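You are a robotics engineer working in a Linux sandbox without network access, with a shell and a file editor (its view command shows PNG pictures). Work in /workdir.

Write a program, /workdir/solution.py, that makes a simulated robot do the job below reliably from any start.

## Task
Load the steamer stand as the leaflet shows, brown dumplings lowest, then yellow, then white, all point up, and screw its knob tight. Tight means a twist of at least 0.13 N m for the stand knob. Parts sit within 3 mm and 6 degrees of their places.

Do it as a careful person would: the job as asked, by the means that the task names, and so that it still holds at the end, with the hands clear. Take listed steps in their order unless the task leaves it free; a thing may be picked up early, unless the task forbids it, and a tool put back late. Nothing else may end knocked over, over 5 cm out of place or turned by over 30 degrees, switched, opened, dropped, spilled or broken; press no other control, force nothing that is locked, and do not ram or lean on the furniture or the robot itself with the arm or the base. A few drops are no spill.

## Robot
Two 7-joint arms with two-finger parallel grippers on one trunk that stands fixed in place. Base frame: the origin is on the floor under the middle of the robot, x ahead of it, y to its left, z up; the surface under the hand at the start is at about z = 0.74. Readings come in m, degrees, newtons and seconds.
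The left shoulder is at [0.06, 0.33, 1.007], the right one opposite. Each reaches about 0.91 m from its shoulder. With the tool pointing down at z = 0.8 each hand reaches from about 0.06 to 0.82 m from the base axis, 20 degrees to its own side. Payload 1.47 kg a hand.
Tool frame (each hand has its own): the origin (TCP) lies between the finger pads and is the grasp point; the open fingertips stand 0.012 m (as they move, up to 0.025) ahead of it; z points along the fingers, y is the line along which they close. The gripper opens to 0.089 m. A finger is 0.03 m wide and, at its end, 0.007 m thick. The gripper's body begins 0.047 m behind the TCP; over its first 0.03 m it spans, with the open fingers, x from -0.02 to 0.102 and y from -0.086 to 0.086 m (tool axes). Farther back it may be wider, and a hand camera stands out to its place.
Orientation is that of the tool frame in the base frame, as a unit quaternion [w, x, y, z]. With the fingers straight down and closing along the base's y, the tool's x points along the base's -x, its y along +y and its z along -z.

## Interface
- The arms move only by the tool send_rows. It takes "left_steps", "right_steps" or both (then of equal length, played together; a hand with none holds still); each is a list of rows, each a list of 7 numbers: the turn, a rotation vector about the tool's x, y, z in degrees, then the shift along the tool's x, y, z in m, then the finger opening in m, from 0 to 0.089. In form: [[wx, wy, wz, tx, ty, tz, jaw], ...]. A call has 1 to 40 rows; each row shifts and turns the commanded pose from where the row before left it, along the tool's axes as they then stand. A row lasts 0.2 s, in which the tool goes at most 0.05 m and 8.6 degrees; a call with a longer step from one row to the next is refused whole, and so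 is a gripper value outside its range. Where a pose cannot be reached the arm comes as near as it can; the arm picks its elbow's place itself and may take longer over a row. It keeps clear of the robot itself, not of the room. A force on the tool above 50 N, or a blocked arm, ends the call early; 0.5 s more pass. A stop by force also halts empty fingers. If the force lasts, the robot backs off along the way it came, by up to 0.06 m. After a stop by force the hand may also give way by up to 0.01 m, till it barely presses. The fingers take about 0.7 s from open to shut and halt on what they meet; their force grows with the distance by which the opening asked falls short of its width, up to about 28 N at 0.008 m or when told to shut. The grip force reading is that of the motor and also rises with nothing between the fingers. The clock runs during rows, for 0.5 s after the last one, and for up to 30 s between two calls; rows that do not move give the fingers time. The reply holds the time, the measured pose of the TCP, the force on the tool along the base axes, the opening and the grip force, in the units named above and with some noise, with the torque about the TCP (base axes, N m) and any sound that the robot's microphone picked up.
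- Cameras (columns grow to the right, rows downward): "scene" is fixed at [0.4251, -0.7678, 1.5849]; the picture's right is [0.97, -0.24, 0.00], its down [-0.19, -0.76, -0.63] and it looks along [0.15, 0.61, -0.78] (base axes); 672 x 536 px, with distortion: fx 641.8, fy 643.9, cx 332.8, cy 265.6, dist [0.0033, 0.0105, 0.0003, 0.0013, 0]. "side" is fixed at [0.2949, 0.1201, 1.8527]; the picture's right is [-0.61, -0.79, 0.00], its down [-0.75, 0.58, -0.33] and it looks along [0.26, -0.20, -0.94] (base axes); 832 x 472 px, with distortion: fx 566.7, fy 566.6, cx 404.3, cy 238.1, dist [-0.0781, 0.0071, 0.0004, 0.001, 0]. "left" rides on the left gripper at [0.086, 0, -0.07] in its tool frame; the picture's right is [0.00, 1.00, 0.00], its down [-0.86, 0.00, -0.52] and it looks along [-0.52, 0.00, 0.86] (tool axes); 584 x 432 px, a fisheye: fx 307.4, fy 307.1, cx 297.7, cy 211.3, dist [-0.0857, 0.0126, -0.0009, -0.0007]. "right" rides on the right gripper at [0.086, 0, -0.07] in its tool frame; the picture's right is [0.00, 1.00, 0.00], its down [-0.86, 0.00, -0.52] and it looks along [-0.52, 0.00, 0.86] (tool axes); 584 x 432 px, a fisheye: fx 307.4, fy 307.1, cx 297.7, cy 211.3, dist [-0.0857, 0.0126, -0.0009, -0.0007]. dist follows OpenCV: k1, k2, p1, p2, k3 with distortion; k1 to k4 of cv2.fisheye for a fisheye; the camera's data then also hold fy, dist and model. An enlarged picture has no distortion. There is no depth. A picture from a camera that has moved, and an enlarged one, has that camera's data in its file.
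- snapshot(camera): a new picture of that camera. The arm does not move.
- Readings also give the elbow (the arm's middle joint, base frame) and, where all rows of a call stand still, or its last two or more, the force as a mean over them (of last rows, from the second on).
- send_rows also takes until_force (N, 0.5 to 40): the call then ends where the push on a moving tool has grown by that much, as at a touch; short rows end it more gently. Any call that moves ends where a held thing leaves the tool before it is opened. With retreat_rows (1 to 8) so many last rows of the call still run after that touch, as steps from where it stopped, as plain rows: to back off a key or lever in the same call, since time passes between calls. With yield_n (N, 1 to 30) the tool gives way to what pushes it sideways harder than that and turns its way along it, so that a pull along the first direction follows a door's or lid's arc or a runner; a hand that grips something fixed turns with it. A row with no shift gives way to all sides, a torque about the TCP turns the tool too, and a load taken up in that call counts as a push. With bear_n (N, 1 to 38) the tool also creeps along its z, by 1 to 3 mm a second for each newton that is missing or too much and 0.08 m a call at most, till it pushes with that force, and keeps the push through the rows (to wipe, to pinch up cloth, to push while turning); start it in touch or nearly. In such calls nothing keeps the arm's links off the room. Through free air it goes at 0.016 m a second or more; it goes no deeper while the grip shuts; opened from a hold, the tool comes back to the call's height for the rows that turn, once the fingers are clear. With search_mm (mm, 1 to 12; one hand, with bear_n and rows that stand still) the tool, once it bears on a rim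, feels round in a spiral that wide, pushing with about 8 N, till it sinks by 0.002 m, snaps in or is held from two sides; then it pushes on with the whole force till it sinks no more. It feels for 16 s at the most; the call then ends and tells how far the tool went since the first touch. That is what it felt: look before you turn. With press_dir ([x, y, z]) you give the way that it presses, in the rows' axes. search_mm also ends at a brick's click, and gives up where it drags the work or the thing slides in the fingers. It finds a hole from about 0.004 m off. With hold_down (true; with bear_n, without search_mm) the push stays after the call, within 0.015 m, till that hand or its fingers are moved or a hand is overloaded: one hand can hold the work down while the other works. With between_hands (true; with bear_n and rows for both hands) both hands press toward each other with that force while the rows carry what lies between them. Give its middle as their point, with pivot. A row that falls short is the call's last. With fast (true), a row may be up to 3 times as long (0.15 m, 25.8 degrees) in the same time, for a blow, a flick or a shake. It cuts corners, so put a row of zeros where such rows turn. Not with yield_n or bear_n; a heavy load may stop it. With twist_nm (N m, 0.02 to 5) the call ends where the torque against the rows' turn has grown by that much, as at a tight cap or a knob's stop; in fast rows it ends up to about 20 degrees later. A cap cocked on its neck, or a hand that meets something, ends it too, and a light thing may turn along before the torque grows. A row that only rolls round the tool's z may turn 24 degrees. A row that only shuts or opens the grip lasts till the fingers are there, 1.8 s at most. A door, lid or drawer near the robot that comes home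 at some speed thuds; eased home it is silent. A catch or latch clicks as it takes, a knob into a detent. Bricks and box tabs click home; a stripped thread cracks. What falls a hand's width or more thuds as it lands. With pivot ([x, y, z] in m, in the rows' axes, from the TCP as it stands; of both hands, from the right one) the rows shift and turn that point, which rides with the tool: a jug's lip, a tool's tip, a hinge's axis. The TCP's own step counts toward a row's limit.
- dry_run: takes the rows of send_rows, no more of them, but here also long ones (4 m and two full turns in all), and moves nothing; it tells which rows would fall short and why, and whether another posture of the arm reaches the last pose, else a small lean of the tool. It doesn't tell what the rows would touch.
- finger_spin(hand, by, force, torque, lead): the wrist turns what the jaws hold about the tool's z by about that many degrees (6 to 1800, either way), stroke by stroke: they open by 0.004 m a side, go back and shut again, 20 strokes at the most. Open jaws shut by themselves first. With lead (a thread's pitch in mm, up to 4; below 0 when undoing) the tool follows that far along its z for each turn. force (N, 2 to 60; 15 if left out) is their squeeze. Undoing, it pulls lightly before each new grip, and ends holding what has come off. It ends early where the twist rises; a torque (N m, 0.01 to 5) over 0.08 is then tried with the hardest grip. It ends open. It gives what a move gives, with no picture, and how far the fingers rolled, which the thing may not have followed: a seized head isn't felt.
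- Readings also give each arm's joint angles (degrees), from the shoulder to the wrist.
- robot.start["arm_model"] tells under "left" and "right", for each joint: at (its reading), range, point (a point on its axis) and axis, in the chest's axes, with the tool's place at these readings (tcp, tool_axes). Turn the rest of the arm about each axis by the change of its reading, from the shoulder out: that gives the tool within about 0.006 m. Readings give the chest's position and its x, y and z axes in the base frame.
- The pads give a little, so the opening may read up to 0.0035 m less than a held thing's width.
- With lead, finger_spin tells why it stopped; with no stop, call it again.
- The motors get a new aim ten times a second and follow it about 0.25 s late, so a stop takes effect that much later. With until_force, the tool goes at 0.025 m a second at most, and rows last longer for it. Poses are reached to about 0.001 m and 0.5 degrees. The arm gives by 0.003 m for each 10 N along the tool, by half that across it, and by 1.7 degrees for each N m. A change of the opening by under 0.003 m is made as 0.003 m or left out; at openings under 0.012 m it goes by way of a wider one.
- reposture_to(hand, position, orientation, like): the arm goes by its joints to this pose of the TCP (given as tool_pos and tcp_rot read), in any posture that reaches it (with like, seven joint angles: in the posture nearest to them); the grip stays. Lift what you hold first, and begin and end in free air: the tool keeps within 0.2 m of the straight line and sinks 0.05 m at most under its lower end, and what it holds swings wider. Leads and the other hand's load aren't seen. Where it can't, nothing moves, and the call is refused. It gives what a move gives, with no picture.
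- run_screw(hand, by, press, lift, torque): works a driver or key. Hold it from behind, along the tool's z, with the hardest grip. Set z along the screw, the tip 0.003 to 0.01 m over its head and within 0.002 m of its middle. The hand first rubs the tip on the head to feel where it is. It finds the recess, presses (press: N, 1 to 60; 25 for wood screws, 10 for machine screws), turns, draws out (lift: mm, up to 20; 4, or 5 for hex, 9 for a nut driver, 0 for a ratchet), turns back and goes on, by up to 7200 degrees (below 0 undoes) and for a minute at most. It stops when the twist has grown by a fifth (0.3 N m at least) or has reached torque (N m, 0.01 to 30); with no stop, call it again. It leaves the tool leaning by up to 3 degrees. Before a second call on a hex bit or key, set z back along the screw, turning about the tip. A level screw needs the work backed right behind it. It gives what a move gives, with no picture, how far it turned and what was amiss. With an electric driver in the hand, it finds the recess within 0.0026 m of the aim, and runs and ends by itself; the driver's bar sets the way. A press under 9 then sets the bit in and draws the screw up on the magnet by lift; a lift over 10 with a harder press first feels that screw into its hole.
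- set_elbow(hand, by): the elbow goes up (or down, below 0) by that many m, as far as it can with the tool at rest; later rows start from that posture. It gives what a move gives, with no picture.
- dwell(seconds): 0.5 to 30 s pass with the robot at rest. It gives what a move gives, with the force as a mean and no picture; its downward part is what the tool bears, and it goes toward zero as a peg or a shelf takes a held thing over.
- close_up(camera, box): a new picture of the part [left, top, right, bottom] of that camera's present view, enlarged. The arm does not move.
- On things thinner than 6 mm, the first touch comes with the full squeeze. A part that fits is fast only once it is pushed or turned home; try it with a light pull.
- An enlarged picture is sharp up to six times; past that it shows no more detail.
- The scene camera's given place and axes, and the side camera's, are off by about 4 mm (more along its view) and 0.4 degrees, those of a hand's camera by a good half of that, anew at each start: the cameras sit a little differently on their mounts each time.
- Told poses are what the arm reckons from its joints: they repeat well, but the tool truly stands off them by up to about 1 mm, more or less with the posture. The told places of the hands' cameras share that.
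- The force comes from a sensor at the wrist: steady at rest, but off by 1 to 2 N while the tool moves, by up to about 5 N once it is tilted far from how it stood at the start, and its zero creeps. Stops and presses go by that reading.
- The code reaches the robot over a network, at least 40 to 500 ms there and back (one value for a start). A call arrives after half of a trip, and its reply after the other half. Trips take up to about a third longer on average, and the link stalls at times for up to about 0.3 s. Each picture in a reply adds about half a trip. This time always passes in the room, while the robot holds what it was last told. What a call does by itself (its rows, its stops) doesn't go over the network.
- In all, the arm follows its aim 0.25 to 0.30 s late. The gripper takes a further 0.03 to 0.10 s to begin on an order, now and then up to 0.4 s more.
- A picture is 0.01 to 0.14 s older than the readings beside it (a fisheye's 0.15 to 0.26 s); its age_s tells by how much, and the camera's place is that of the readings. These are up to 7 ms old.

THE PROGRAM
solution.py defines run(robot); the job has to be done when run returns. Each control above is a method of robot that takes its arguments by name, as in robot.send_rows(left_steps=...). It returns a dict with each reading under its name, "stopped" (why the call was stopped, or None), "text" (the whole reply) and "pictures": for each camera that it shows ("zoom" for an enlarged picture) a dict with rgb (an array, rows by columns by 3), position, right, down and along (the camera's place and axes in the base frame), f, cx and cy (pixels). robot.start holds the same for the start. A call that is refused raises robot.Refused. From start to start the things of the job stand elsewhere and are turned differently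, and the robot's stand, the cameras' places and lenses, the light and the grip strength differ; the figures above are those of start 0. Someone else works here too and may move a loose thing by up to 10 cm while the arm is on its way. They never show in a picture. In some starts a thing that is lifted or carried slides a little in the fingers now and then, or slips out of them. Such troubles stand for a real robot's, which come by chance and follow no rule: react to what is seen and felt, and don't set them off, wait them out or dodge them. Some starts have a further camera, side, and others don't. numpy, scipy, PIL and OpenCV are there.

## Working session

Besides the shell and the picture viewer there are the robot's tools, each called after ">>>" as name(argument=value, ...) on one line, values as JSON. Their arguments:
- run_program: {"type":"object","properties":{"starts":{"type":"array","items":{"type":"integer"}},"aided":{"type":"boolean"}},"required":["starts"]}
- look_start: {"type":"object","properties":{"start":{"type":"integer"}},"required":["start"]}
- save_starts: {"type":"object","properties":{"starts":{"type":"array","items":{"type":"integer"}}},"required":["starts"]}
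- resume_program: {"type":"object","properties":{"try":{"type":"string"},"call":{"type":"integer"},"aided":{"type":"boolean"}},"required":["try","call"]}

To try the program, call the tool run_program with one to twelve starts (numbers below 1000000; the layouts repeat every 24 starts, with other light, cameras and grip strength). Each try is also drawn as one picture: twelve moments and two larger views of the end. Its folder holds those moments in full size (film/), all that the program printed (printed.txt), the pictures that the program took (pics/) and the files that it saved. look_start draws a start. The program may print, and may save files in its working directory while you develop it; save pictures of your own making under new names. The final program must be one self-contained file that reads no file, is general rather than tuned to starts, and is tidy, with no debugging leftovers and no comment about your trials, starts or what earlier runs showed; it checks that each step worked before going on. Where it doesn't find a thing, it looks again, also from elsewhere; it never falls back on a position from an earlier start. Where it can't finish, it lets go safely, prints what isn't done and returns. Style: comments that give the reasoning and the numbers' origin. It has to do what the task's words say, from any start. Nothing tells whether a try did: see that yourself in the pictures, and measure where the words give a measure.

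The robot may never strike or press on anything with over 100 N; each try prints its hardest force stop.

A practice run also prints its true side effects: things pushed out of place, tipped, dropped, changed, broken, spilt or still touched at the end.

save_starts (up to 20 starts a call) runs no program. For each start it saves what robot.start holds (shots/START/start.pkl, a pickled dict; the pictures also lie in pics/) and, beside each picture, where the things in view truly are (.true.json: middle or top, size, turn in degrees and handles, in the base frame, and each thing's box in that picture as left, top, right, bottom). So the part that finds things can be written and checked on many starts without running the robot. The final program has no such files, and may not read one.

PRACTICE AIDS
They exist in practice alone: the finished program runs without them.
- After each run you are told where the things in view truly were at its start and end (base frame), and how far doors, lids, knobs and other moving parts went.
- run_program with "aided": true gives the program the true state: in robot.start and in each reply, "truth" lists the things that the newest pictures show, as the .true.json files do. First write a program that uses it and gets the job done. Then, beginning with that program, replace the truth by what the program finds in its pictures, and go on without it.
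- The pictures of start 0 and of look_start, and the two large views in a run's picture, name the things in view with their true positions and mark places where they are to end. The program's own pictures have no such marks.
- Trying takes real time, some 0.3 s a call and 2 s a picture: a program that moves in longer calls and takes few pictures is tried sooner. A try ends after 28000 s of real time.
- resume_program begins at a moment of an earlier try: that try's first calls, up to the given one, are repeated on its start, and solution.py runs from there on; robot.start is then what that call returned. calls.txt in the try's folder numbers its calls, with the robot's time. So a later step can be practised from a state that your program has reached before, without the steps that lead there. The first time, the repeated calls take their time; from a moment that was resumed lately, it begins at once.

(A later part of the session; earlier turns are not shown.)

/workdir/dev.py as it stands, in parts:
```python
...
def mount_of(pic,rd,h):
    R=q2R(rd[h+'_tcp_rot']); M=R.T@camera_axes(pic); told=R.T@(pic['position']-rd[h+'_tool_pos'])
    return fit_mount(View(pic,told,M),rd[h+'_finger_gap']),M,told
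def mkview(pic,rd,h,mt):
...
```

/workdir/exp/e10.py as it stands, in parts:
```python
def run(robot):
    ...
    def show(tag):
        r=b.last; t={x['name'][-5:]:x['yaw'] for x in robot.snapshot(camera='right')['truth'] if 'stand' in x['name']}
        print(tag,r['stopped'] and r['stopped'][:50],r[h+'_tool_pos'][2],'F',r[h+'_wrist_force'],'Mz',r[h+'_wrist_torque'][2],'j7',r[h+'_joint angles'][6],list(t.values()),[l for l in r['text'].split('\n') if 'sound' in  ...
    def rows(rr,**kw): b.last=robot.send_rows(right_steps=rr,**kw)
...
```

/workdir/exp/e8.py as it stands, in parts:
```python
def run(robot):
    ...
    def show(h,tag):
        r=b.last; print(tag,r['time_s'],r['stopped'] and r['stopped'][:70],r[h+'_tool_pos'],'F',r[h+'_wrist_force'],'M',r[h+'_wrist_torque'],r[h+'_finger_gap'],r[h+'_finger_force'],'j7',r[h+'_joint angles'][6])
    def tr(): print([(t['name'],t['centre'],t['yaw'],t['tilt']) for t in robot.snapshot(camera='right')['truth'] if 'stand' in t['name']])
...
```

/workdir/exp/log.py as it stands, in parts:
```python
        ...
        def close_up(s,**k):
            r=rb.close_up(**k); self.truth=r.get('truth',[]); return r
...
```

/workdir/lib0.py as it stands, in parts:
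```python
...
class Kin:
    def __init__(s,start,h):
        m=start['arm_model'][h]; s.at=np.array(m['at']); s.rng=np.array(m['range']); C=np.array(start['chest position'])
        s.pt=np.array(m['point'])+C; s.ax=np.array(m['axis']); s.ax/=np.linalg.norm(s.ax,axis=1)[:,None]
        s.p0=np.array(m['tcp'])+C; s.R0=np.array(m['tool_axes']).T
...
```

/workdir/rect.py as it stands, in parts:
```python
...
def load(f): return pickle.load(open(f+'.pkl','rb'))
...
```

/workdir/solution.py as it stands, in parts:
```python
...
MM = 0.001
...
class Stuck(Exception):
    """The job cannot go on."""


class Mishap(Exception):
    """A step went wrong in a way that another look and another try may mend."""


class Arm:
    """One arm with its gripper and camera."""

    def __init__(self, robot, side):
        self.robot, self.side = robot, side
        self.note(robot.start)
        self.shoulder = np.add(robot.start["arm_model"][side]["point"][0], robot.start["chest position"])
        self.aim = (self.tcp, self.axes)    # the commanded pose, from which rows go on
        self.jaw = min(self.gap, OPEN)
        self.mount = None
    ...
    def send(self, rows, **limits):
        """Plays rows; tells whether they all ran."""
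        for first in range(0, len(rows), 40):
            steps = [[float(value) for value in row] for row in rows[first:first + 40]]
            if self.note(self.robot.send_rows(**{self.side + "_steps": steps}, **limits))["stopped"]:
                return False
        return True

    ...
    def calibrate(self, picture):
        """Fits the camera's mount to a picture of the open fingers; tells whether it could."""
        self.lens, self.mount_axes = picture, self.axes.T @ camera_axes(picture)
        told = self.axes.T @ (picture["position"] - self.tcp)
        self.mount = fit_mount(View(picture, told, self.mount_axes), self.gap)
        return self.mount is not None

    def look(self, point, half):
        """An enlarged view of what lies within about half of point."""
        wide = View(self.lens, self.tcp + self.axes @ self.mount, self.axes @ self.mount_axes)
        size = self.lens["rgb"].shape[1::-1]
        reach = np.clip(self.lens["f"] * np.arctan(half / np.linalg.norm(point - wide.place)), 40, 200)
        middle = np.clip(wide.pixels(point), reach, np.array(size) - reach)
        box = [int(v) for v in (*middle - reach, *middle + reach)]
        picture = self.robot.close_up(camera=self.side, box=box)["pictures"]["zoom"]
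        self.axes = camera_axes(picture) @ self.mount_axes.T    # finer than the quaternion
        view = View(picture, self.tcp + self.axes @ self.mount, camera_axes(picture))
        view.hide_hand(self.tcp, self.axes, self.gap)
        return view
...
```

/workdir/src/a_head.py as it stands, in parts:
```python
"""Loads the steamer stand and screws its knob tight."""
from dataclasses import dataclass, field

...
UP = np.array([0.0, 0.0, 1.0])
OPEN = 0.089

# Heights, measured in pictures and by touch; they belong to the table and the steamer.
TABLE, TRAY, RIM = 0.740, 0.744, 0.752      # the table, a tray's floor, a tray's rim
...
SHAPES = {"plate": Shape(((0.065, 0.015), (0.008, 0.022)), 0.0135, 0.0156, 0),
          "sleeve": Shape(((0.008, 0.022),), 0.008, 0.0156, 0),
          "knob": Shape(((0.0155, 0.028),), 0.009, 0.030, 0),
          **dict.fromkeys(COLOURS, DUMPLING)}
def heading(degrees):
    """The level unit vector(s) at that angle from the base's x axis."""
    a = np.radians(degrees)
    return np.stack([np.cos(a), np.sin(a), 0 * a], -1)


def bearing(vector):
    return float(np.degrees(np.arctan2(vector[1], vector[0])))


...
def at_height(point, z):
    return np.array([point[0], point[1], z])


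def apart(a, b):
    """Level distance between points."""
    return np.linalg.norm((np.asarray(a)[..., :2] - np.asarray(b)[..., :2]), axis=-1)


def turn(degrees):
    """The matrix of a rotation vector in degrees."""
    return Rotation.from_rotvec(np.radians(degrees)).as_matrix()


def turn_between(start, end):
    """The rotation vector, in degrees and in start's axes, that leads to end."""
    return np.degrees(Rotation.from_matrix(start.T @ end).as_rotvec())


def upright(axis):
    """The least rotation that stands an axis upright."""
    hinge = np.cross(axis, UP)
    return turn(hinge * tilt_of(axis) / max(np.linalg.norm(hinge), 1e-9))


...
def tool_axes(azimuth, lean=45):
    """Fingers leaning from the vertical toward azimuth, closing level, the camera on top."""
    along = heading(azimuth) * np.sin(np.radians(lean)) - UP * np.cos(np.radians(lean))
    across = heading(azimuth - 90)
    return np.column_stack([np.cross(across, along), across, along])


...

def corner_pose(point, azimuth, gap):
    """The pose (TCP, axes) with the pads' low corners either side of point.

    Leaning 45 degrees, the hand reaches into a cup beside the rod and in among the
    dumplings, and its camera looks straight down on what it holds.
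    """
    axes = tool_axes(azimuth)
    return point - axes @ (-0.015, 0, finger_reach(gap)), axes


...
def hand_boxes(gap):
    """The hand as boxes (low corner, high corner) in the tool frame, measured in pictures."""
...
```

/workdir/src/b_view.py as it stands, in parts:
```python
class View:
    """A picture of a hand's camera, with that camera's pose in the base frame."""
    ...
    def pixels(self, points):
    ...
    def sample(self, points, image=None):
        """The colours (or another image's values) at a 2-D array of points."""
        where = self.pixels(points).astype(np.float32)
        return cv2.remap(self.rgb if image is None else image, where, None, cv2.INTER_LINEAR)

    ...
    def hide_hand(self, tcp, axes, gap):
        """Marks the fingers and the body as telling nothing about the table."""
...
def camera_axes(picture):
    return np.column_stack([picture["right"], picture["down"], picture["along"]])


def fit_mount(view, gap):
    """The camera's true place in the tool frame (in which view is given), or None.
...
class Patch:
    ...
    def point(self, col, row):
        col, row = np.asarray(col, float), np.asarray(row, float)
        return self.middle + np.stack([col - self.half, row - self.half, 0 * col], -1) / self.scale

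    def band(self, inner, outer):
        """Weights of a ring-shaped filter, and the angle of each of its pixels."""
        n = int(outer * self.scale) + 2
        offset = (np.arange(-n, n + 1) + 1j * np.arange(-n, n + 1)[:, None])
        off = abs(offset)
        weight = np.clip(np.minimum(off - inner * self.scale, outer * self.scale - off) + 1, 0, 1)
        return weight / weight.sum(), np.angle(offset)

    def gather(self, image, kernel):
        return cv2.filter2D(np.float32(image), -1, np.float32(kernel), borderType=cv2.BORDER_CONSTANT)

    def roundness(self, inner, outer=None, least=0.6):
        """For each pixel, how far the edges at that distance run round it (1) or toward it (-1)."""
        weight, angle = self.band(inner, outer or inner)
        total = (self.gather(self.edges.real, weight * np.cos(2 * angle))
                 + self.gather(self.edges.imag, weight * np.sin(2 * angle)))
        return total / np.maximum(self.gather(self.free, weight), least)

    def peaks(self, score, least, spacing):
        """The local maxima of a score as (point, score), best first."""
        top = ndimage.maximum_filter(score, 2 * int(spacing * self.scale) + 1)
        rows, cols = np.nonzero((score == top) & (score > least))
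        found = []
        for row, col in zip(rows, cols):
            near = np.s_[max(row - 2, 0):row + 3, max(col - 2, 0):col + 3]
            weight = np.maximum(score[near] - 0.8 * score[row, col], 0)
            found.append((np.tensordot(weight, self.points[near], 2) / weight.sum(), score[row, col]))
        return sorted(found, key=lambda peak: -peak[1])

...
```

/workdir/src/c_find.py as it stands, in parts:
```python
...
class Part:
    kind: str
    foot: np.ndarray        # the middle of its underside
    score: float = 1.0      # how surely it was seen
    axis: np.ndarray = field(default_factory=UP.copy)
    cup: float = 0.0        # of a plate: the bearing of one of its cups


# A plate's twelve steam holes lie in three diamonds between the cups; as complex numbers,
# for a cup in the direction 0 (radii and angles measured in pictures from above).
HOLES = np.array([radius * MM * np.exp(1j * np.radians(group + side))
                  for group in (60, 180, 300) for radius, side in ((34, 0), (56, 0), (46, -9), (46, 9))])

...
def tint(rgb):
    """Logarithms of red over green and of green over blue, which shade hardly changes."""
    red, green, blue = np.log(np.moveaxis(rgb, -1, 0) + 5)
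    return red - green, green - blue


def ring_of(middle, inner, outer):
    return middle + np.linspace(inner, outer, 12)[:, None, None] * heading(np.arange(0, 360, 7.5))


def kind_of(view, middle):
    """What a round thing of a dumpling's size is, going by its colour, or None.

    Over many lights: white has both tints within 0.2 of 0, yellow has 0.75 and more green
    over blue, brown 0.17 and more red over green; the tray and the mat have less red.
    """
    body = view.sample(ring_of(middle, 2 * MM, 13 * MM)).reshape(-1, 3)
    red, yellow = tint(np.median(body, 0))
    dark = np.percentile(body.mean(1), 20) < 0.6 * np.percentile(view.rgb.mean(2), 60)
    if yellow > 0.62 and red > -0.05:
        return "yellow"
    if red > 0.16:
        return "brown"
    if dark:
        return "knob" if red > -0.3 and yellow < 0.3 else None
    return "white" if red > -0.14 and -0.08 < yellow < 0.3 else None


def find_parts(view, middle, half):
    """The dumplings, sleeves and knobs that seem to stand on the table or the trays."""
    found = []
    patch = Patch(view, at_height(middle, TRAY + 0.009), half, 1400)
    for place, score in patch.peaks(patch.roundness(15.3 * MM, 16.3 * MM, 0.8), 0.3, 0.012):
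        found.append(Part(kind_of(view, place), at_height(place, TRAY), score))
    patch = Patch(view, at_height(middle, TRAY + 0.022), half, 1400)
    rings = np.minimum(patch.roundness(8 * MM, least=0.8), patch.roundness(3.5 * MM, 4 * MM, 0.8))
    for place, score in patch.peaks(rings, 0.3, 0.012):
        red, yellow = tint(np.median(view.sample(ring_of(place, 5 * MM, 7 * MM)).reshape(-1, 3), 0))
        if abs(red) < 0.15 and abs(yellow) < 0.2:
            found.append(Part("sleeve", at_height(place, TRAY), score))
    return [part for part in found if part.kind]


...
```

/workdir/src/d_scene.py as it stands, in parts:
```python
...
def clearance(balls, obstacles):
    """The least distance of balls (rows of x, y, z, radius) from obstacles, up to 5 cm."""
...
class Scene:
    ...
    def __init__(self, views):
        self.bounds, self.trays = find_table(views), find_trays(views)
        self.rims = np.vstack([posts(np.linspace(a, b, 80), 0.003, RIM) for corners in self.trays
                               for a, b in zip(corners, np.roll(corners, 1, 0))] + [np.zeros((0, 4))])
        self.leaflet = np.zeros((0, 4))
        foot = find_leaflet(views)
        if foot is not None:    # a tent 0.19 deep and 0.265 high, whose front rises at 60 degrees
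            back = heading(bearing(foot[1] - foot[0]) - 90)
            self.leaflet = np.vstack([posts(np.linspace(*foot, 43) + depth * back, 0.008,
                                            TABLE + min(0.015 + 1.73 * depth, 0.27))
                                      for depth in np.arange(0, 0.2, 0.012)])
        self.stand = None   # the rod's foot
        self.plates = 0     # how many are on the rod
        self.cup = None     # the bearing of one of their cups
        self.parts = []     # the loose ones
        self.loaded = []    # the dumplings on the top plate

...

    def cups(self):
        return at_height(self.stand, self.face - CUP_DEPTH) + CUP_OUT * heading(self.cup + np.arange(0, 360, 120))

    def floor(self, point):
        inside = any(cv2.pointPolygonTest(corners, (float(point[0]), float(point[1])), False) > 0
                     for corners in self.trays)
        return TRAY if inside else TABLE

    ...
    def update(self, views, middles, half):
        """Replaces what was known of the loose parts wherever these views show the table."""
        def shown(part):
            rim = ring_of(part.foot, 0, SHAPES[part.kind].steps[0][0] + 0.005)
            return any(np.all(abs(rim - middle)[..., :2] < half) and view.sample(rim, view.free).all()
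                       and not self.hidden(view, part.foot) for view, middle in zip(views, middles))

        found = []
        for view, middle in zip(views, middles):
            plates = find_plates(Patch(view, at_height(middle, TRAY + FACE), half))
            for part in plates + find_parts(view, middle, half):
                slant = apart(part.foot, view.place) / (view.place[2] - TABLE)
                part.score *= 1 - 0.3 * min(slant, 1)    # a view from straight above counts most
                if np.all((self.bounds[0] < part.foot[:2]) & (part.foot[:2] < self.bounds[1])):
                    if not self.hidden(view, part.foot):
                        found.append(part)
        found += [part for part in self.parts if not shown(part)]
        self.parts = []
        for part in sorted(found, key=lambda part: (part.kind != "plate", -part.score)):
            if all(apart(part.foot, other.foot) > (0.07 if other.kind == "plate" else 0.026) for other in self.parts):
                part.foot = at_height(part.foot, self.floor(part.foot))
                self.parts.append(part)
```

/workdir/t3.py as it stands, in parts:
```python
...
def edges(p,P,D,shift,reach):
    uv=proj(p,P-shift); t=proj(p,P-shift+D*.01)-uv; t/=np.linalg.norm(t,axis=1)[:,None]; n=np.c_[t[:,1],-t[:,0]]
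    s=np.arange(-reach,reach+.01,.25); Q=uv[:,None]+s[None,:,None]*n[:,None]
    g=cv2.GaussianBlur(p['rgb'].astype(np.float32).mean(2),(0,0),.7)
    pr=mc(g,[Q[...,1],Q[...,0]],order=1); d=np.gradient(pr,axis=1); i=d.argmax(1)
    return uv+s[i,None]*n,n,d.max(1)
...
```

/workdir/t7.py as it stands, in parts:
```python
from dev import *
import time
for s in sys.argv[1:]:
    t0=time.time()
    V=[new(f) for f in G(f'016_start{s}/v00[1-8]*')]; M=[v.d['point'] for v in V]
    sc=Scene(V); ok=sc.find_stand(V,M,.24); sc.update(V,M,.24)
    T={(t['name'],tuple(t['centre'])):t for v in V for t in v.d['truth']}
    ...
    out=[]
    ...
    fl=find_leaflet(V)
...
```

```bash
cd /workdir && python3 - <<'E'
s=open('src/b_view.py').read()
a=s.index('    def roundness('); b=s.index('    def peaks(')
s=s[:a]+'''    def roundness(self, inner, outer=None, least=0.6, strict=0):
        """For each pixel, the share of a ring round it that is edges running along the ring.
        Straight edges, which touch any ring somewhere, count against it by strict."""
        weight, angle = self.band(inner, outer or inner)
        total = (self.gather(self.edges.real, weight * np.cos(2 * angle))
                 + self.gather(self.edges.imag, weight * np.sin(2 * angle)))
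        if strict:
            total -= strict * np.hypot(self.gather(self.edges.real, weight), self.gather(self.edges.imag, weight))
        return total / np.maximum(self.gather(self.free, weight), least)

'''+s[b:]
open('src/b_view.py','w').write(s)
s=open('src/c_find.py').read()
a=s.index('    body = view.sample(ring_of'); b=s.index('    if yellow > 0.62')
s=s[:a]+'''    red, yellow = tint(np.median(view.sample(ring_of(middle, 2 * MM, 12 * MM)), (0, 1)))
    rim = view.sample(ring_of(middle, 12.5 * MM, 14 * MM)).mean(2)    # the knob's top may glint
    dark = np.percentile(rim, 30) < 0.55 * np.percentile(view.rgb.mean(2), 60)
'''+s[b:]
s=s.replace("patch.roundness(15.3 * MM, 16.3 * MM, 0.8), 0.3, 0.012)","patch.roundness(15.3 * MM, 16.3 * MM, 0.8, strict=0.7), 0.25, 0.012)")
s=s.replace("np.minimum(patch.roundness(8 * MM, least=0.8), patch.roundness(3.5 * MM, 4 * MM, 0.8))","np.minimum(patch.roundness(8 * MM, least=0.8, strict=0.7), patch.roundness(3.5 * MM, 4 * MM, 0.8, strict=0.7))")
s=s.replace("np.median(view.sample(ring_of(place, 5 * MM, 7 * MM)).reshape(-1, 3), 0)","np.median(view.sample(ring_of(place, 5 * MM, 7 * MM)), (0, 1))")
open('src/c_find.py','w').write(s)
s=open('src/d_scene.py').read()
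s=s.replace('''            if all(apart(part.foot, other.foot) > (0.07 if other.kind == "plate" else 0.026) for other in self.parts):
''','''            if all(apart(part.foot, other.foot) > 0.9 * (part.radius + other.radius) for other in self.parts):
''').replace("SHAPES[part.kind].steps[0][0] + 0.005","part.radius + 0.005")
open('src/d_scene.py','w').write(s)
s=open('src/c_find.py').read()
s=s.replace('''one of its cups

''','''one of its cups

    @property
    def radius(self):
        return SHAPES[self.kind].steps[0][0]

''',1)
open('src/c_find.py','w').write(s)
E
(python3 t7.py 0 3 5 6 26 > /tmp/a.txt 2>&1 & python3 t7.py 32 33 35 37 38 >/tmp/b.txt 2>&1; wait); cat /tmp/a.txt /tmp/b.txt
```

```text
0 6s True [ 1.8 -1.9] 2 [ 0.39 -0.6   1.06  0.59] leaf 0.417 18 
    br 0.56 1 | br 0.52 1 | br 0.38 6 | kn 0.36 !![ 0.644 -0.445  0.744] | pl 0.98 1 | pl 0.94 1 | pl 0.92 2 | sl 0.88 1 | sl 0.73 1 | sl 0.33 2 | sl 0.28 !![ 0.608 -0.438  0.744] | wh 0.81 1 | wh 0.74 2 | wh 0.73 1 | wh 0.27 !![0.799 0.071 0.74 ] | ye 0.71 1 | ye 0.62 2 | ye 0.59 1
3 6s True [-1.2 -1.2] 2 [ 0.38 -0.6   1.06  0.57] leaf 0.422 17 
    br 0.61 2 | br 0.59 2 | br 0.50 2 | kn 0.50 !![ 0.739 -0.412  0.74 ] | kn 0.27 !![0.671 0.111 0.744] | pl 0.91 1 | pl 0.88 1 | pl 0.88 1 | sl 0.86 2 | sl 0.85 2 | sl 0.31 2 | wh 0.84 2 | wh 0.74 2 | wh 0.71 2 | ye 0.77 2 | ye 0.71 2 | ye 0.68 2
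5 6s True [ 0.3 -2. ] 2 [ 0.39 -0.48  1.06  0.6 ] leaf 0.418 23 
    br 0.65 2 | br 0.64 2 | br 0.59 2 | br 0.26 !![ 0.664 -0.459  0.74 ] | br 0.23 !![ 0.775 -0.46   0.74 ] | br 0.22 !![0.666 0.18  0.74 ] | kn 0.38 !![ 0.754 -0.005  0.74 ] | kn 0.26 !![0.727 0.204 0.744] | kn 0.25 !![ 0.453 -0.298  0.744] | pl 0.96 2 | pl 0.94 3 | pl 0.93 2 | sl 0.80 1 | sl 0.62 1 | sl 0.49 2 | sl 0.33 !![0.564 0.045 0.74 ] | wh 0.88 2 | wh 0.83 3 | wh 0.75 2 | wh 0.30 !![ 0.423 -0.462  0.74 ] | ye 0.76 2 | ye 0.75 2 | ye 0.63 4
6 6s True [-0.8 -0.7] 2 [ 0.44 -0.56  1.06  0.6 ] leaf 0.418 26 
    br 0.73 0 | br 0.72 1 | br 0.69 1 | br 0.26 !![ 0.457 -0.51   0.74 ] | br 0.26 !![0.619 0.15  0.74 ] | br 0.23 !![ 0.543 -0.009  0.74 ] | br 0.22 !![ 0.612 -0.006  0.74 ] | br 0.22 !![ 0.624 -0.51   0.74 ] | br 0.21 !![ 0.824 -0.511  0.74 ] | br 0.21 !![ 0.91  -0.095  0.74 ] | br 0.19 !![ 0.739 -0.509  0.74 ] | kn 0.59 !![ 0.722 -0.173  0.744] | kn 0.19 !![0.75  0.193 0.744] | pl 0.96 1 | pl 0.94 2 | pl 0.91 0 | sl 0.76 1 | sl 0.68 1 | sl 0.43 1 | sl 0.34 !![ 0.67  -0.286  0.744] | wh 0.83 1 | wh 0.78 1 | wh 0.67 3 | ye 0.78 1 | ye 0.73 1 | ye 0.57 1
26 6s True [-1.2 -1. ] 2 [ 0.44 -0.53  1.06  0.6 ] leaf 0.42 19 
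    br 0.69 1 | br 0.62 1 | br 0.42 2 | br 0.24 !![ 0.512 -0.016  0.74 ] | kn 0.59 !![ 0.759 -0.295  0.744] | pl 0.94 3 | pl 0.93 2 | pl 0.93 2 | sl 0.76 0 | sl 0.68 1 | sl 0.47 1 | sl 0.26 !![0.674 0.226 0.744] | wh 0.83 0 | wh 0.73 1 | wh 0.64 2 | wh 0.27 !![ 0.456 -0.508  0.74 ] | ye 0.70 2 | ye 0.69 2 | ye 0.66 1
32 6s True [ 0.2 -3.6] 2 [ 0.39 -0.58  1.06  0.6 ] leaf 0.421 23 
    br 0.68 2 | br 0.56 2 | br 0.41 6 | br 0.22 !![0.614 0.086 0.74 ] | kn 0.41 !![ 0.71  -0.204  0.744] | kn 0.27 !![0.443 0.134 0.744] | kn 0.25 !![0.709 0.138 0.744] | pl 0.93 1 | pl 0.88 1 | pl 0.86 0 | sl 0.66 1 | sl 0.61 2 | sl 0.38 !![ 0.624 -0.334  0.744] | sl 0.36 5 | wh 0.77 1 | wh 0.70 1 | wh 0.67 3 | wh 0.26 !![ 0.42  -0.251  0.74 ] | wh 0.26 !![ 0.476 -0.293  0.744] | wh 0.21 !![0.799 0.24  0.74 ] | ye 0.80 1 | ye 0.77 3 | ye 0.74 1
33 6s True [-1.3 -1.5] 2 [ 0.38 -0.53  1.06  0.6 ] leaf 0.424 21 
    br 0.72 1 | br 0.65 1 | br 0.65 1 | br 0.23 !![ 0.447 -0.506  0.74 ] | kn 0.41 !![ 0.826 -0.189  0.74 ] | kn 0.24 !![ 0.65  -0.036  0.744] | kn 0.23 !![0.669 0.203 0.744] | pl 0.97 2 | pl 0.90 3 | pl 0.88 2 | sl 0.75 1 | sl 0.74 2 | sl 0.54 1 | sl 0.30 !![ 0.502 -0.302  0.744] | wh 0.78 1 | wh 0.75 2 | wh 0.67 1 | wh 0.25 !![ 0.451 -0.01   0.74 ] | ye 0.84 1 | ye 0.73 1 | ye 0.70 1
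35 6s True [-0.2  0.3] 2 [ 0.44 -0.57  1.06  0.6 ] leaf 0.42 25 
    br 0.70 3 | br 0.59 3 | br 0.50 4 | br 0.24 !![0.704 0.149 0.74 ] | br 0.22 !![ 0.826 -0.513  0.74 ] | br 0.21 !![ 0.713 -0.021  0.74 ] | br 0.20 !![ 0.959 -0.13   0.74 ] | br 0.19 !![ 0.741 -0.511  0.74 ] | kn 0.40 !![ 0.927 -0.236  0.74 ] | kn 0.21 !![0.789 0.179 0.744] | pl 0.93 0 | pl 0.91 1 | pl 0.90 1 | sl 0.75 2 | sl 0.74 3 | sl 0.56 3 | sl 0.35 !![ 0.657 -0.296  0.744] | wh 0.77 4 | wh 0.76 3 | wh 0.68 4 | wh 0.25 !![ 0.458 -0.511  0.74 ] | wh 0.23 !![ 0.751 -0.333  0.744] | ye 0.70 3 | ye 0.70 2 | ye 0.61 3
37 6s True [0.1 0.2] 2 [ 0.39 -0.58  1.06  0.6 ] leaf 0.43 21 
    br 0.65 0 | br 0.56 2 | br 0.53 1 | br 0.25 !![0.628 0.085 0.74 ] | br 0.24 !![ 0.647 -0.049  0.74 ] | br 0.24 !![0.678 0.455 0.74 ] | br 0.22 !![ 0.862 -0.136  0.74 ] | kn 0.65 !![ 0.715 -0.348  0.744] | pl 1.00 2 | pl 0.94 1 | pl 0.94 2 | sl 0.71 2 | sl 0.71 1 | sl 0.34 !![ 0.623 -0.335  0.744] | sl 0.28 !![0.681 0.301 0.744] | wh 0.73 1 | wh 0.66 3 | wh 0.65 1 | ye 0.76 1 | ye 0.67 1 | ye 0.54 4
38 6s True [ 0.2 -0.7] 2 [ 0.44 -0.6   1.06  0.59] leaf 0.416 21 
    br 0.65 4 | br 0.63 3 | br 0.52 5 | br 0.30 !![0.674 0.024 0.74 ] | br 0.20 !![ 0.716 -0.006  0.74 ] | br 0.19 !![ 0.694 -0.109  0.74 ] | kn 0.46 !![ 0.777 -0.402  0.744] | kn 0.27 !![0.499 0.087 0.744] | kn 0.20 !![0.762 0.062 0.744] | pl 0.99 0 | pl 0.94 1 | pl 0.89 1 | sl 0.86 3 | sl 0.84 3 | sl 0.56 3 | wh 0.81 2 | wh 0.76 3 | wh 0.67 1 | ye 0.73 3 | ye 0.72 2 | ye 0.66 3
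```

```bash
cd /workdir && python3 - <<'E'
s=open('src/c_find.py').read()
s=s.replace("np.minimum(patch.roundness(8 * MM, least=0.8, strict=0.7), patch.roundness(3.5 * MM, 4 * MM, 0.8, strict=0.7))","np.minimum(patch.roundness(8 * MM, least=0.8, strict=0.3), patch.roundness(3.5 * MM, 4 * MM, 0.8))")
open('src/c_find.py','w').write(s)
s=open('src/d_scene.py').read()
s=s.replace('''        self.parts = []     # the loose ones
''','''        self.seen = []      # whatever looked like a loose part, the surest first
        self.missed = []    # places at which a close look found nothing
        self.loose = {**dict.fromkeys(SHAPES, 3), "knob": 1}    # how many of each there must be
''')
s=s.replace('''    def cups(self):''','''    @property
    def parts(self):
        """The loose parts: of each kind the surest, as many as there must be."""
        return [part for kind, count in self.loose.items()
                for part in [part for part in self.seen if part.kind == kind][:count]]

    def cups(self):''')
s=s.replace('''                part.score *= 1 - 0.3 * min(slant, 1)    # a view from straight above counts most
''','''                part.score *= 1 - 0.3 * min(slant, 1)    # a view from straight above counts most
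                part.score *= 0.6 ** sum(apart(part.foot, place) < 0.015 for place in self.missed)
''')
s=s.replace('''        found += [part for part in self.parts if not shown(part)]
        self.parts = []''','''        found += [part for part in self.seen if not shown(part)]
        self.seen = []''')
s=s.replace("for other in self.parts):\n                part.foot = at_height(part.foot, self.floor(part.foot))\n                self.parts.append(part)","for other in self.seen):\n                part.foot = at_height(part.foot, self.floor(part.foot))\n                self.seen.append(part)")
open('src/d_scene.py','w').write(s)
E
cat > src/d_arm.py <<'E'


class Stuck(Exception):
    """The job cannot go on."""


class Mishap(Exception):
    """A step went wrong in a way that another look and another try may mend."""


def between(start, end, step, angle):
    """The poses that divide the straight way from start to end, the last being end."""
    spin = turn_between(start[1], end[1])
    count = int(max(np.linalg.norm(end[0] - start[0]) / step, np.linalg.norm(spin) / angle) + 1)
    return [(start[0] + share * (end[0] - start[0]), start[1] @ turn(share * spin))
            for share in np.arange(1, count + 1) / count]


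@lru_cache
def hand_points(gap):
    """Points on the hand's faces, closer together where these are small."""
    found = []
    for low, high in hand_boxes(gap):
        step = np.clip(min(high - low) / 4, 0.003, 0.01)
        grid = np.stack(np.meshgrid(*[np.linspace(a, b, int((b - a) / step) + 2) for a, b in zip(low, high)]), -1)
        found.append(grid[((grid == low) | (grid == high)).any(-1)])
    return np.vstack(found)


class Arm:
    """One arm with its gripper and camera."""

    def __init__(self, robot, side):
        self.robot, self.side = robot, side
        self.note(robot.start)
        self.shoulder = np.add(robot.start["arm_model"][side]["point"][0], robot.start["chest position"])
        self.jaw = min(self.gap, OPEN)
        self.mount = None
        self.load = None    # the held part, in the tool frame

    def note(self, reply):
        w, x, y, z = reply[self.side + "_tcp_rot"]
        self.axes = Rotation.from_quat([x, y, z, w]).as_matrix()
        self.tcp = np.array(reply[self.side + "_tool_pos"])
        self.force = np.array(reply[self.side + "_wrist_force"])
        self.torque = np.array(reply[self.side + "_wrist_torque"])
        self.gap = reply[self.side + "_finger_gap"]
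        self.squeeze = reply[self.side + "_finger_force"]
        self.joints = reply[self.side + "_joint angles"]
        self.reply = reply
        return reply

    @property
    def pose(self):
        return self.tcp, self.axes

    @property
    def azimuth(self):
        return bearing(self.axes[:, 1]) + 90

    def rows(self, poses, step, angle):
        rows, last = [], self.pose
        for goal in poses:
            for pose in between(last, goal, step, angle):
                rows.append([*turn_between(last[1], pose[1]), *last[1].T @ (pose[0] - last[0]), self.jaw])
                last = pose
            rows.append([0, 0, 0, 0, 0, 0, self.jaw])    # so that the corner is not cut
        return [[float(value) for value in row] for row in rows]

    def send(self, rows, **limits):
        """Plays rows; tells whether they all ran."""
        for first in range(0, len(rows), 40):
            if self.note(self.robot.send_rows(**{self.side + "_steps": rows[first:first + 40]}, **limits))["stopped"]:
                return False
        return True

    def move(self, *poses, step=0.04, **limits):
        """Goes straight from pose to pose and lets the arm settle; tells whether it got there."""
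        rows = self.rows(poses, step, 8)
        return self.send(rows + rows[-1:], **limits) and np.linalg.norm(self.tcp - poses[-1][0]) < 0.008

    def go(self, *poses, **options):
        if not self.move(*poses, **options):
            raise Mishap(f"the {self.side} hand did not get through ({self.reply['stopped'] or 'out of reach'})")

    def reaches(self, *poses):
        reply = self.robot.dry_run(**{self.side + "_steps": self.rows(poses, 0.2, 45)})
        return not any("would fall short" in key for key in reply)

    def grip(self, jaw):
        self.jaw = jaw
        self.send([[0, 0, 0, 0, 0, 0, jaw]])

    def reposture(self, tcp, axes):
        """Goes to a pose with the elbow up and the wrist untwisted."""
        x, y, z, w = Rotation.from_matrix(axes).as_quat()
        self.note(self.robot.reposture_to(hand=self.side, position=[float(v) for v in tcp],
                                          orientation=[float(v) for v in (w, x, y, z)],
                                          like=[bearing(tcp - self.shoulder), -10, 0, 150, 0, -10, 0]))

    def wrist(self, pose):
        """The wrist joint lies 0.247 behind the TCP and 0.076 off the tool's axis, toward
        the shoulder (from the arm model); it can be 0.648 from the shoulder at most."""
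        along = pose[1][:, 2]
        back = pose[0] - 0.247 * along
        side = self.shoulder - back
        side -= along * (side @ along)
        return back + 0.076 * side / np.linalg.norm(side)

    def strain(self, pose):
        """0 while the arm is comfortable, 1 where it is stretched or folded to its limit."""
        span = np.linalg.norm(self.wrist(pose) - self.shoulder)
        return max(0, (span - 0.6) / 0.046, (0.25 - span) / 0.08)

    def balls(self, pose, gap, load=None):
        """The hand, the wrist, the forearm's end and the load as balls, for clearance()."""
        tcp, axes = pose
        points = tcp + hand_points(round(gap, 3)) @ axes.T
        wrist = self.wrist(pose)
        joints = np.vstack([np.linspace(tcp - 0.19 * axes[:, 2], tcp - 0.27 * axes[:, 2], 3),
                            np.linspace(wrist, (wrist + self.shoulder) / 2 + 0.05 * UP, 6)])
        found = [np.column_stack([points, np.zeros(len(points))]), np.column_stack([joints, np.full(9, 0.055)])]
        if load:
            foot, height = tcp + axes @ load.foot, SHAPES[load.kind].steps[0][1]
            ring = foot + height / 2 * UP + max(load.radius - 0.01, 0) * heading(np.arange(0, 360, 10))
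            found.append(np.column_stack([ring, np.full(len(ring), 0.012)]))
        return np.vstack(found)

    def calibrate(self, picture):
        """Fits the camera's mount to a picture of the open fingers; tells whether it could."""
        self.lens, self.mount_axes = picture, self.axes.T @ camera_axes(picture)
        self.told = self.axes.T @ (picture["position"] - self.tcp)
        self.mount = fit_mount(View(picture, self.told, self.mount_axes), self.gap)
        return self.mount is not None

    def look(self, point, half):
        """An enlarged view of what lies within about half of point."""
        wide = View(self.lens, self.tcp + self.axes @ self.mount, self.axes @ self.mount_axes)
        size = self.lens["rgb"].shape[1::-1]
        reach = np.clip(self.lens["f"] * np.arctan(half / np.linalg.norm(point - wide.place)), 40, 200)
        middle = np.clip(wide.pixels(point), reach, np.array(size) - reach)
        box = [int(v) for v in (*middle - reach, *middle + reach)]
        picture = self.robot.close_up(camera=self.side, box=box)["pictures"]["zoom"]
        self.axes = camera_axes(picture) @ self.mount_axes.T    # newer and finer than the readings
        self.tcp = picture["position"] - self.axes @ self.told
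        view = View(picture, self.tcp + self.axes @ self.mount, camera_axes(picture))
        view.hide_hand(self.tcp, self.axes, self.gap)
        return view

    def take(self, part):
        """Notes where a part, given in the base frame, sits in the hand."""
        self.load = Part(part.kind, self.axes.T @ (part.foot - self.tcp), axis=self.axes.T @ part.axis,
                         cup=part.cup - self.azimuth)

    def held(self):
        """The held part in the base frame."""
        return Part(self.load.kind, self.tcp + self.axes @ self.load.foot, axis=self.axes @ self.load.axis,
                    cup=self.load.cup + self.azimuth)

    def holding(self, foot, azimuth):
        """The pose in which the held part stands upright with its underside at foot."""
        axes = tool_axes(azimuth)
        axes = upright(axes @ self.load.axis) @ axes
        return foot - axes @ self.load.foot, axes

    def check_hold(self):
        if self.gap < SHAPES[self.load.kind].jaw + 0.0005 or self.gap < SHAPES[self.load.kind].width - 0.004:
            kind, self.load = self.load.kind, None
            raise Mishap(f"the {kind} part is not in the fingers")
E
sed -i 's/^from dataclasses import dataclass, field/from dataclasses import dataclass, field\nfrom functools import lru_cache/' src/a_head.py
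python3 - <<'E'
s=open('/workdir/src/a_head.py').read()
s=s.replace("def corner_pose(point, azimuth, gap):","def corner_pose(point, azimuth, gap, lean=45):").replace("    axes = tool_axes(azimuth)\n    return point","    axes = tool_axes(azimuth, lean)\n    return point")
open('/workdir/src/a_head.py','w').write(s)
E
grep -rh "g 0\.02[0-9]* " runs/007_start0/printed.txt | head -0; grep "^grip right 0.027" runs/007_start0/printed.txt; grep -h "joints allow" -r runs/*/printed.txt | head -2 | cut -c1-300; sed -n 1,60p runs/011_start0/printed.txt | cut -c1-220; cat runs/013_start0/printed.txt | cut -c1-200 | head -50
```

```text
grip right 0.027 0.0285 4.4 [-0.4, 0.9, -0.3]
grip right 0.027 0.0285 3.5 [-0.5, 1.0, -0.7]
grip right 0.027 0.0285 4.2 [-0.6, 0.6, -0.6]
grip right 0.027 0.0285 3.7 [-0.5, 0.6, -0.4]
grip right 0.027 0.0285 3.4 [-0.5, 0.4, -0.5]
grip right 0.027 0.0285 4.5 [-0.5, 0.6, -0.6]
grip right 0.027 0.0285 3.6 [-0.3, 0.1, -0.6]
grip right 0.027 0.0285 3.5 [-0.4, 0.9, -0.2]
grip right 0.027 0.0289 3.2 [-0.7, 0.5, -0.2]
left joints allow a turn about the tool's z of: [10.0, -350.0]
left joints allow a turn about the tool's z of: [240.0, -220.0]
go r [ 0.6342 -0.452   0.791 ] e [-0.7 -0.1  0.4] [ 0.1  0.1 -0.1] F [0.1, 0.0, -0.5] g 0.046 0.0 q [-32, 33, 14, 132, -18, -28, -3]
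go r [ 0.6342 -0.452   0.781 ] e [-1.2  0.1  0.4] [0.2 0.1 0.1] F [-0.4, 0.3, -0.4] g 0.046 0.0 q [-31, 35, 13, 132, -18, -29, -4]
   fine [0.8 0.1 0.3]
   fine [-0.5  0.3  0.3]
   fine [-0.4  0.3  0.2]
grip right 0.0 0.03 27.8 [-0.5, 0.2, -0.7]
go r [ 0.6342 -0.452   0.801 ] e [-1.3  0.3  0.3] [ 0.3  0.2 -0. ] F [-0.5, 0.7, -1.1] g 0.03 27.9 q [-33, 32, 14, 132, -19, -27, -2]
go r [ 0.6342 -0.452   0.96  ] e [ 0.3  0.1 -1. ] [ 0.3  0.2 -0. ] F [-0.4, 0.3, -1.1] g 0.03 27.3 q [-84, 18, 67, 131, -35, 0, 11]
go r [ 0.6388 -0.0698  0.961 ] e [ 0.6 -2.   0.2] [ 0.1  0.1 -0.1] F [0.4, 0.1, -0.4] g 0.03 27.8 q [-8, 15, 27, 119, -50, 1, 42]
go r [ 0.6388 -0.0698  0.941 ] e [0.1 0.4 0.2] [ 0.2 -0.1  0.1] F [-0.5, 0.6, -0.5] g 0.03 27.5 q [-1, 17, 19, 119, -58, 0, 49]
   fine [-0.1  0.2 -0. ]
STOP stopped in row 7 (right hand): the force on the tool changed by as much as was asked; the commanded pose now lies on the row's line, as far along as the tool got
go r [ 0.6388 -0.0698  0.921 ] e [-0.5  0.1  6.9] [ 0.2 -0.1  0.1] F [-0.7, 0.4, -0.8] g 0.03 27.3 q [5, 18, 12, 118, -64, -3, 56]
touch 552.5 stopped in row 7 (right hand): the force on the tool changed by as muc [0.6383, -0.0697, 0.9279] F [-0.7, 0.4, -0.8] M [0.01, -0.21, -0.02] 0.03 27.3 j7 56.4
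bottom 0.8908761224288902
[('steamer stand', [0.645, -0.067, 0.819], -99.0, 0), ('stand knob', [0.645, -0.067, 0.906], 89.0, 0)]
grip right 0.044 0.0441 0.0 [-0.7, 0.4, -0.4]
[('steamer stand', [0.645, -0.067, 0.819], -99.0, 0), ('stand knob', [0.645, -0.067, 0.906], 89.0, 0)]
go r [ 0.6388 -0.0698  0.981 ] e [-0.2  0.2  0.4] [ 0.2 -0.1  0.1] F [-0.8, 0.5, -0.3] g 0.0441 0.0 q [-13, 14, 34, 120, -42, 4, 34]
[('steamer stand', [0.645, -0.067, 0.819], -99.0, 0), ('stand knob', [0.645, -0.067, 0.906], 89.0, 0)]
go r [ 0.645 -0.067  0.965] e [ 0.1 -1.7  0.1] [-0.   0.2  0.2] F [0.1, 0.0, -0.3] g 0.0441 0.0 q [0, 42, 41, 66, -26, 80, 12]
go r [ 0.645 -0.067  0.915] e [-0.7 -1.3  0.2] [0.1 0.1 0.2] F [-0.2, -0.1, 0.1] g 0.0441 0.0 q [-2, 43, 42, 72, -28, 74, 14]
   fine [ 0.6  1.5 -0.3]
   fine [-0.9 -0.5 -0.3]
   fine [0.3 0.4 0.9]
at 564.7 None [0.6453, -0.0666, 0.9159] F [0.1, -0.3, 0.1] M [0.04, 0.01, -0.01] 0.0441 0.0 j7 14.7
back 566.8 None [0.6456, -0.0675, 0.9158] F [0.5, -0.2, -0.1] M [0.02, 0.06, -0.01] 0.0441 0.1 j7 -141.5
grip right 0.0 0.0293 27.9 [0.1, 0.4, 0.0]
press 569.2 None [0.6454, -0.067, 0.9159] F [-1.2, -0.7, 4.5] M [-0.01, 0.08, 0.02] 0.0293 28.0 j7 -141.4
turn 572.9 None [0.6454, -0.0662, 0.9152] F [-0.3, 1.2, 5.1] M [-0.04, 0.18, 0.02] 0.0293 28.1 j7 133.1
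[('steamer stand', [0.645, -0.067, 0.819], -100.0, 0), ('stand knob', [0.645, -0.067, 0.905], 157.0, 0)]
grip right 0.042 0.0426 0.1 [0.5, -0.3, -0.1]
open 575.3 None [0.6459, -0.0671, 0.914] F [0.5, -0.3, -0.1] M [0.04, 0.07, 0.0] 0.0426 0.1 j7 133.0
back 578.5 None [0.6458, -0.0677, 0.9151] F [-0.2, -0.4, 0.3] M [0.06, -0.03, -0.01] 0.0426 0.1 j7 -133.6
grip right 0.0 0.0296 27.8 [-0.2, 0.4, 1.6]
press 580.6 None [0.6455, -0.0664, 0.9147] F [-1.0, -0.5, 5.0] M [-0.01, 0.05, 0.01] 0.0296 27.9 j7 -133.4
turn 584.3 None [0.6454, -0.0667, 0.9141] F [-2.2, 0.0, 6.1] M [0.01, 0.12, 0.02] 0.0296 28.0 j7 133.8
[('steamer stand', [0.645, -0.067, 0.819], -100.0, 0), ('stand knob', [0.645, -0.067, 0.904], -126.0, 0)]
grip right 0.042 0.0414 0.1 [0.1, -0.4, -0.2]
open 586.8 None [0.6452, -0.0674, 0.9124] F [0.1, -0.4, -0.2] M [0.06, 0.0, 0.0] 0.0414 0.1 j7 133.5
back 590.0 None [0.6457, -0.0675, 0.9123] F [0.1, -0.1, -0.3] M [0.01, -0.01, 0.0] 0.0414 0.1 j7 -133.5
grip right 0.0 0.0296 27.7 [0.6, 1.7, 0.1]
press 592.1 None [0.6453, -0.0665, 0.9131] F [-1.3, -0.2, 4.7] M [0.02, 0.06, 0.02] 0.0296 28.3 j7 -133.3
turn 595.9 None [0.6455, -0.0668, 0.9123] F [-2.8, -0.7, 5.1] M [0.02, 0.18, 0.02] 0.0296 28.4 j7 133.6
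[('steamer stand', [0.645, -0.067, 0.819], -100.0, 0), ('stand knob', [0.646, -0.067, 0.903], -49.0, 0)]
grip right 0.042 0.0426 0.1 [0.1, -0.2, 0.1]
open 598.2 None [0.6455, -0.067, 0.9112] F [0.1, -0.2, 0.1] M [0.03, 0.01, 0.0] 0.0426 0.1 j7 133.6
back 601.4 None [0.645, -0.0675, 0.9115] F [0.3, -0.2, -0.1] M [0.02, 0.03, -0.01] 0.0426 0.1 j7 -133.7
grip right 0.0 0.0293 27.8 [0.7, 1.9, 0.0]
press 603.7 None [0.645, -0.0665, 0.9117] F [-1.1, 0.3, 4.5] M [-0.01, 0.08, 0.02] 0.0293 27.7 j7 -133.7
turn 607.9 None [0.6457, -0.0671, 0.9105] F [-0.6, 0.3, 4.9] M [0.01, 0.11, 0.03] 0.0296 28.1 j7 133.3
[('steamer stand', [0.646, -0.067, 0.819], -100.0, 0), ('stand knob', [0.646, -0.067, 0.903], 27.0, 0)]
grip right 0.042 0.0426 0.0 [0.4, -0.1, -0.3]
open 610.3 None [0.6449, -0.0674, 0.9092] F [0.4, -0.1, -0.3] M [0.02, 0.04, 0.0] 0.0426 0.0 j7 133.2
back 613.5 None [0.6449, -0.0673, 0.9093] F [0.5, 0.0, -0.2] M [0.0, 0.07, 0.0] 0.0426 0.1 j7 -132.7
grip right 0.0 0.0296 27.3 [0.5, 0.5, -0.2]
press 615.8 None [0.6452, -0.0668, 0.9095] F [-1.0, -0.8, 4.1] M [-0.03, 0.08, 0.02] 0.0296 27.9 j7 -132.7
turn 619.9 None [0.6457, -0.0673, 0.9089] F [-2.3, -0.9, 5.2] M [-0.01, 0.12, 0.03] 0.0296 27.9 j7 133.5
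[('steamer stand', [0.646, -0.067, 0.819], -100.0, 0), ('stand knob', [0.646, -0.067, 0.902], 104.0, 0)]
grip right 0.042 0.0414 0.0 [0.1, -0.1, -0.1]
0 stopped in row 10 (right hand): the torque grew by 0.9044 F [0.0, 1.3, 0.7] Mz -0.02 j7 29.6 [-100.0, 86.0] []
press None 0.9044 F [-7.2, -3.8, 16.9] Mz 0.03 j7 29.7 [-100.0, 86.0] []
t None 0.9043 F [-2.9, -1.9, 15.3] Mz 0.06 j7 33.2 [-101.0, 83.0] []
t None 0.9043 F [-2.6, -2.0, 15.4] Mz 0.12 j7 37.1 [-101.0, 78.0] []
t None 0.9043 F [-2.8, -2.1, 15.1] Mz 0.13 j7 40.6 [-101.0, 75.0] []
t None 0.9043 F [-3.2, -1.6, 14.9] Mz 0.11 j7 44.3 [-101.0, 71.0] []
t None 0.9041 F [-3.1, -2.0, 15.3] Mz 0.14 j7 47.9 [-101.0, 67.0] []
t None 0.9041 F [-3.6, -2.7, 15.4] Mz 0.15 j7 51.5 [-101.0, 63.0] []
t None 0.9041 F [-3.6, -2.0, 15.6] Mz 0.19 j7 55.3 [-101.0, 59.0] []
t None 0.9041 F [-3.2, -2.4, 15.3] Mz 0.21 j7 59.0 [-101.0, 55.0] []
t None 0.9041 F [-3.7, -2.4, 15.4] Mz 0.21 j7 62.7 [-101.0, 51.0] []
t None 0.9042 F [-2.8, -2.2, 15.0] Mz 0.21 j7 66.3 [-101.0, 48.0] []
t None 0.9042 F [-1.7, 0.0, 14.3] Mz 0.25 j7 70.0 [-101.0, 44.0] []
t None 0.9042 F [-1.5, -0.8, 14.2] Mz 0.24 j7 73.6 [-102.0, 40.0] []
t None 0.9041 F [-1.7, -0.8, 14.7] Mz 0.31 j7 78.2 [-102.0, 35.0] []
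t None 0.9041 F [-1.8, -0.3, 14.5] Mz 0.29 j7 81.7 [-102.0, 32.0] []
t None 0.9041 F [-1.6, -0.4, 14.1] Mz 0.31 j7 85.4 [-102.0, 27.0] []
t None 0.9041 F [-1.5, -0.6, 14.3] Mz 0.34 j7 89.1 [-102.0, 23.0] []
t None 0.904 F [-1.2, -0.6, 14.1] Mz 0.33 j7 92.5 [-103.0, 20.0] []
t None 0.904 F [-0.3, -0.2, 14.2] Mz 0.34 j7 96.2 [-104.0, 16.0] []
t None 0.904 F [0.6, -0.6, 14.2] Mz 0.35 j7 100.3 [-106.0, 12.0] []
t None 0.9039 F [0.6, -0.5, 12.6] Mz 0.39 j7 103.8 [-109.0, 9.0] []
t None 0.9038 F [-0.8, -1.5, 13.2] Mz 0.37 j7 107.7 [-112.0, 5.0] []
t None 0.9037 F [0.2, -0.4, 12.5] Mz 0.34 j7 111.2 [-115.0, 2.0] []
t None 0.9036 F [0.5, -0.5, 12.8] Mz 0.34 j7 114.9 [-118.0, -2.0] []
t None 0.9035 F [-0.8, -1.3, 13.0] Mz 0.34 j7 118.9 [-122.0, -6.0] []
time_s: 707.7
left_tool_pos: [0.4985, 0.299, 0.9997]
left_tcp_rot: [-0.001, 0.925, 0.002, 0.38]
left_wrist_force: [0.3, 1.4, 0.1]
left_mean force: [0.27, 1.33, -0.04]
left_wrist_torque: [-0.17, 0.07, -0.15]
left_finger_gap: 0.0262
left_finger_force: 0.1
left_joint angles: [-6.0, -29.6, 12.7, 160.0, 7.9, 4.6, 0.4]
left_elbow: [-0.0381, 0.3079, 1.287]
right_tool_pos: [0.6482, -0.0655, 0.9035]
right_tcp_rot: [-0.007, 0.726, -0.688, 0.005]
right_wrist_force: [-0.8, -1.3, 13.0]
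right_mean force: [-0.35, -1.4, 12.75]
right_wrist_torque: [-0.02, 0.11, 0.34]
right_finger_gap: 0.0293
right_finger_force: 28.1
right_joint angles: [9.9, 39.0, 21.2, 74.9, -14.5, 67.7, 118.9]
right_elbow: [0.2761, -0.2729, 1.204]
right joints allow a turn about the tool's z of: [60.0, -310.0]
chest position: [-0.0003, -0.0, 1.007]
chest axes: [[1.0, 0.0, 0.0003], [0.0, 1.0, 0.0], [-0.0003, 0.0, 1.0]]
```

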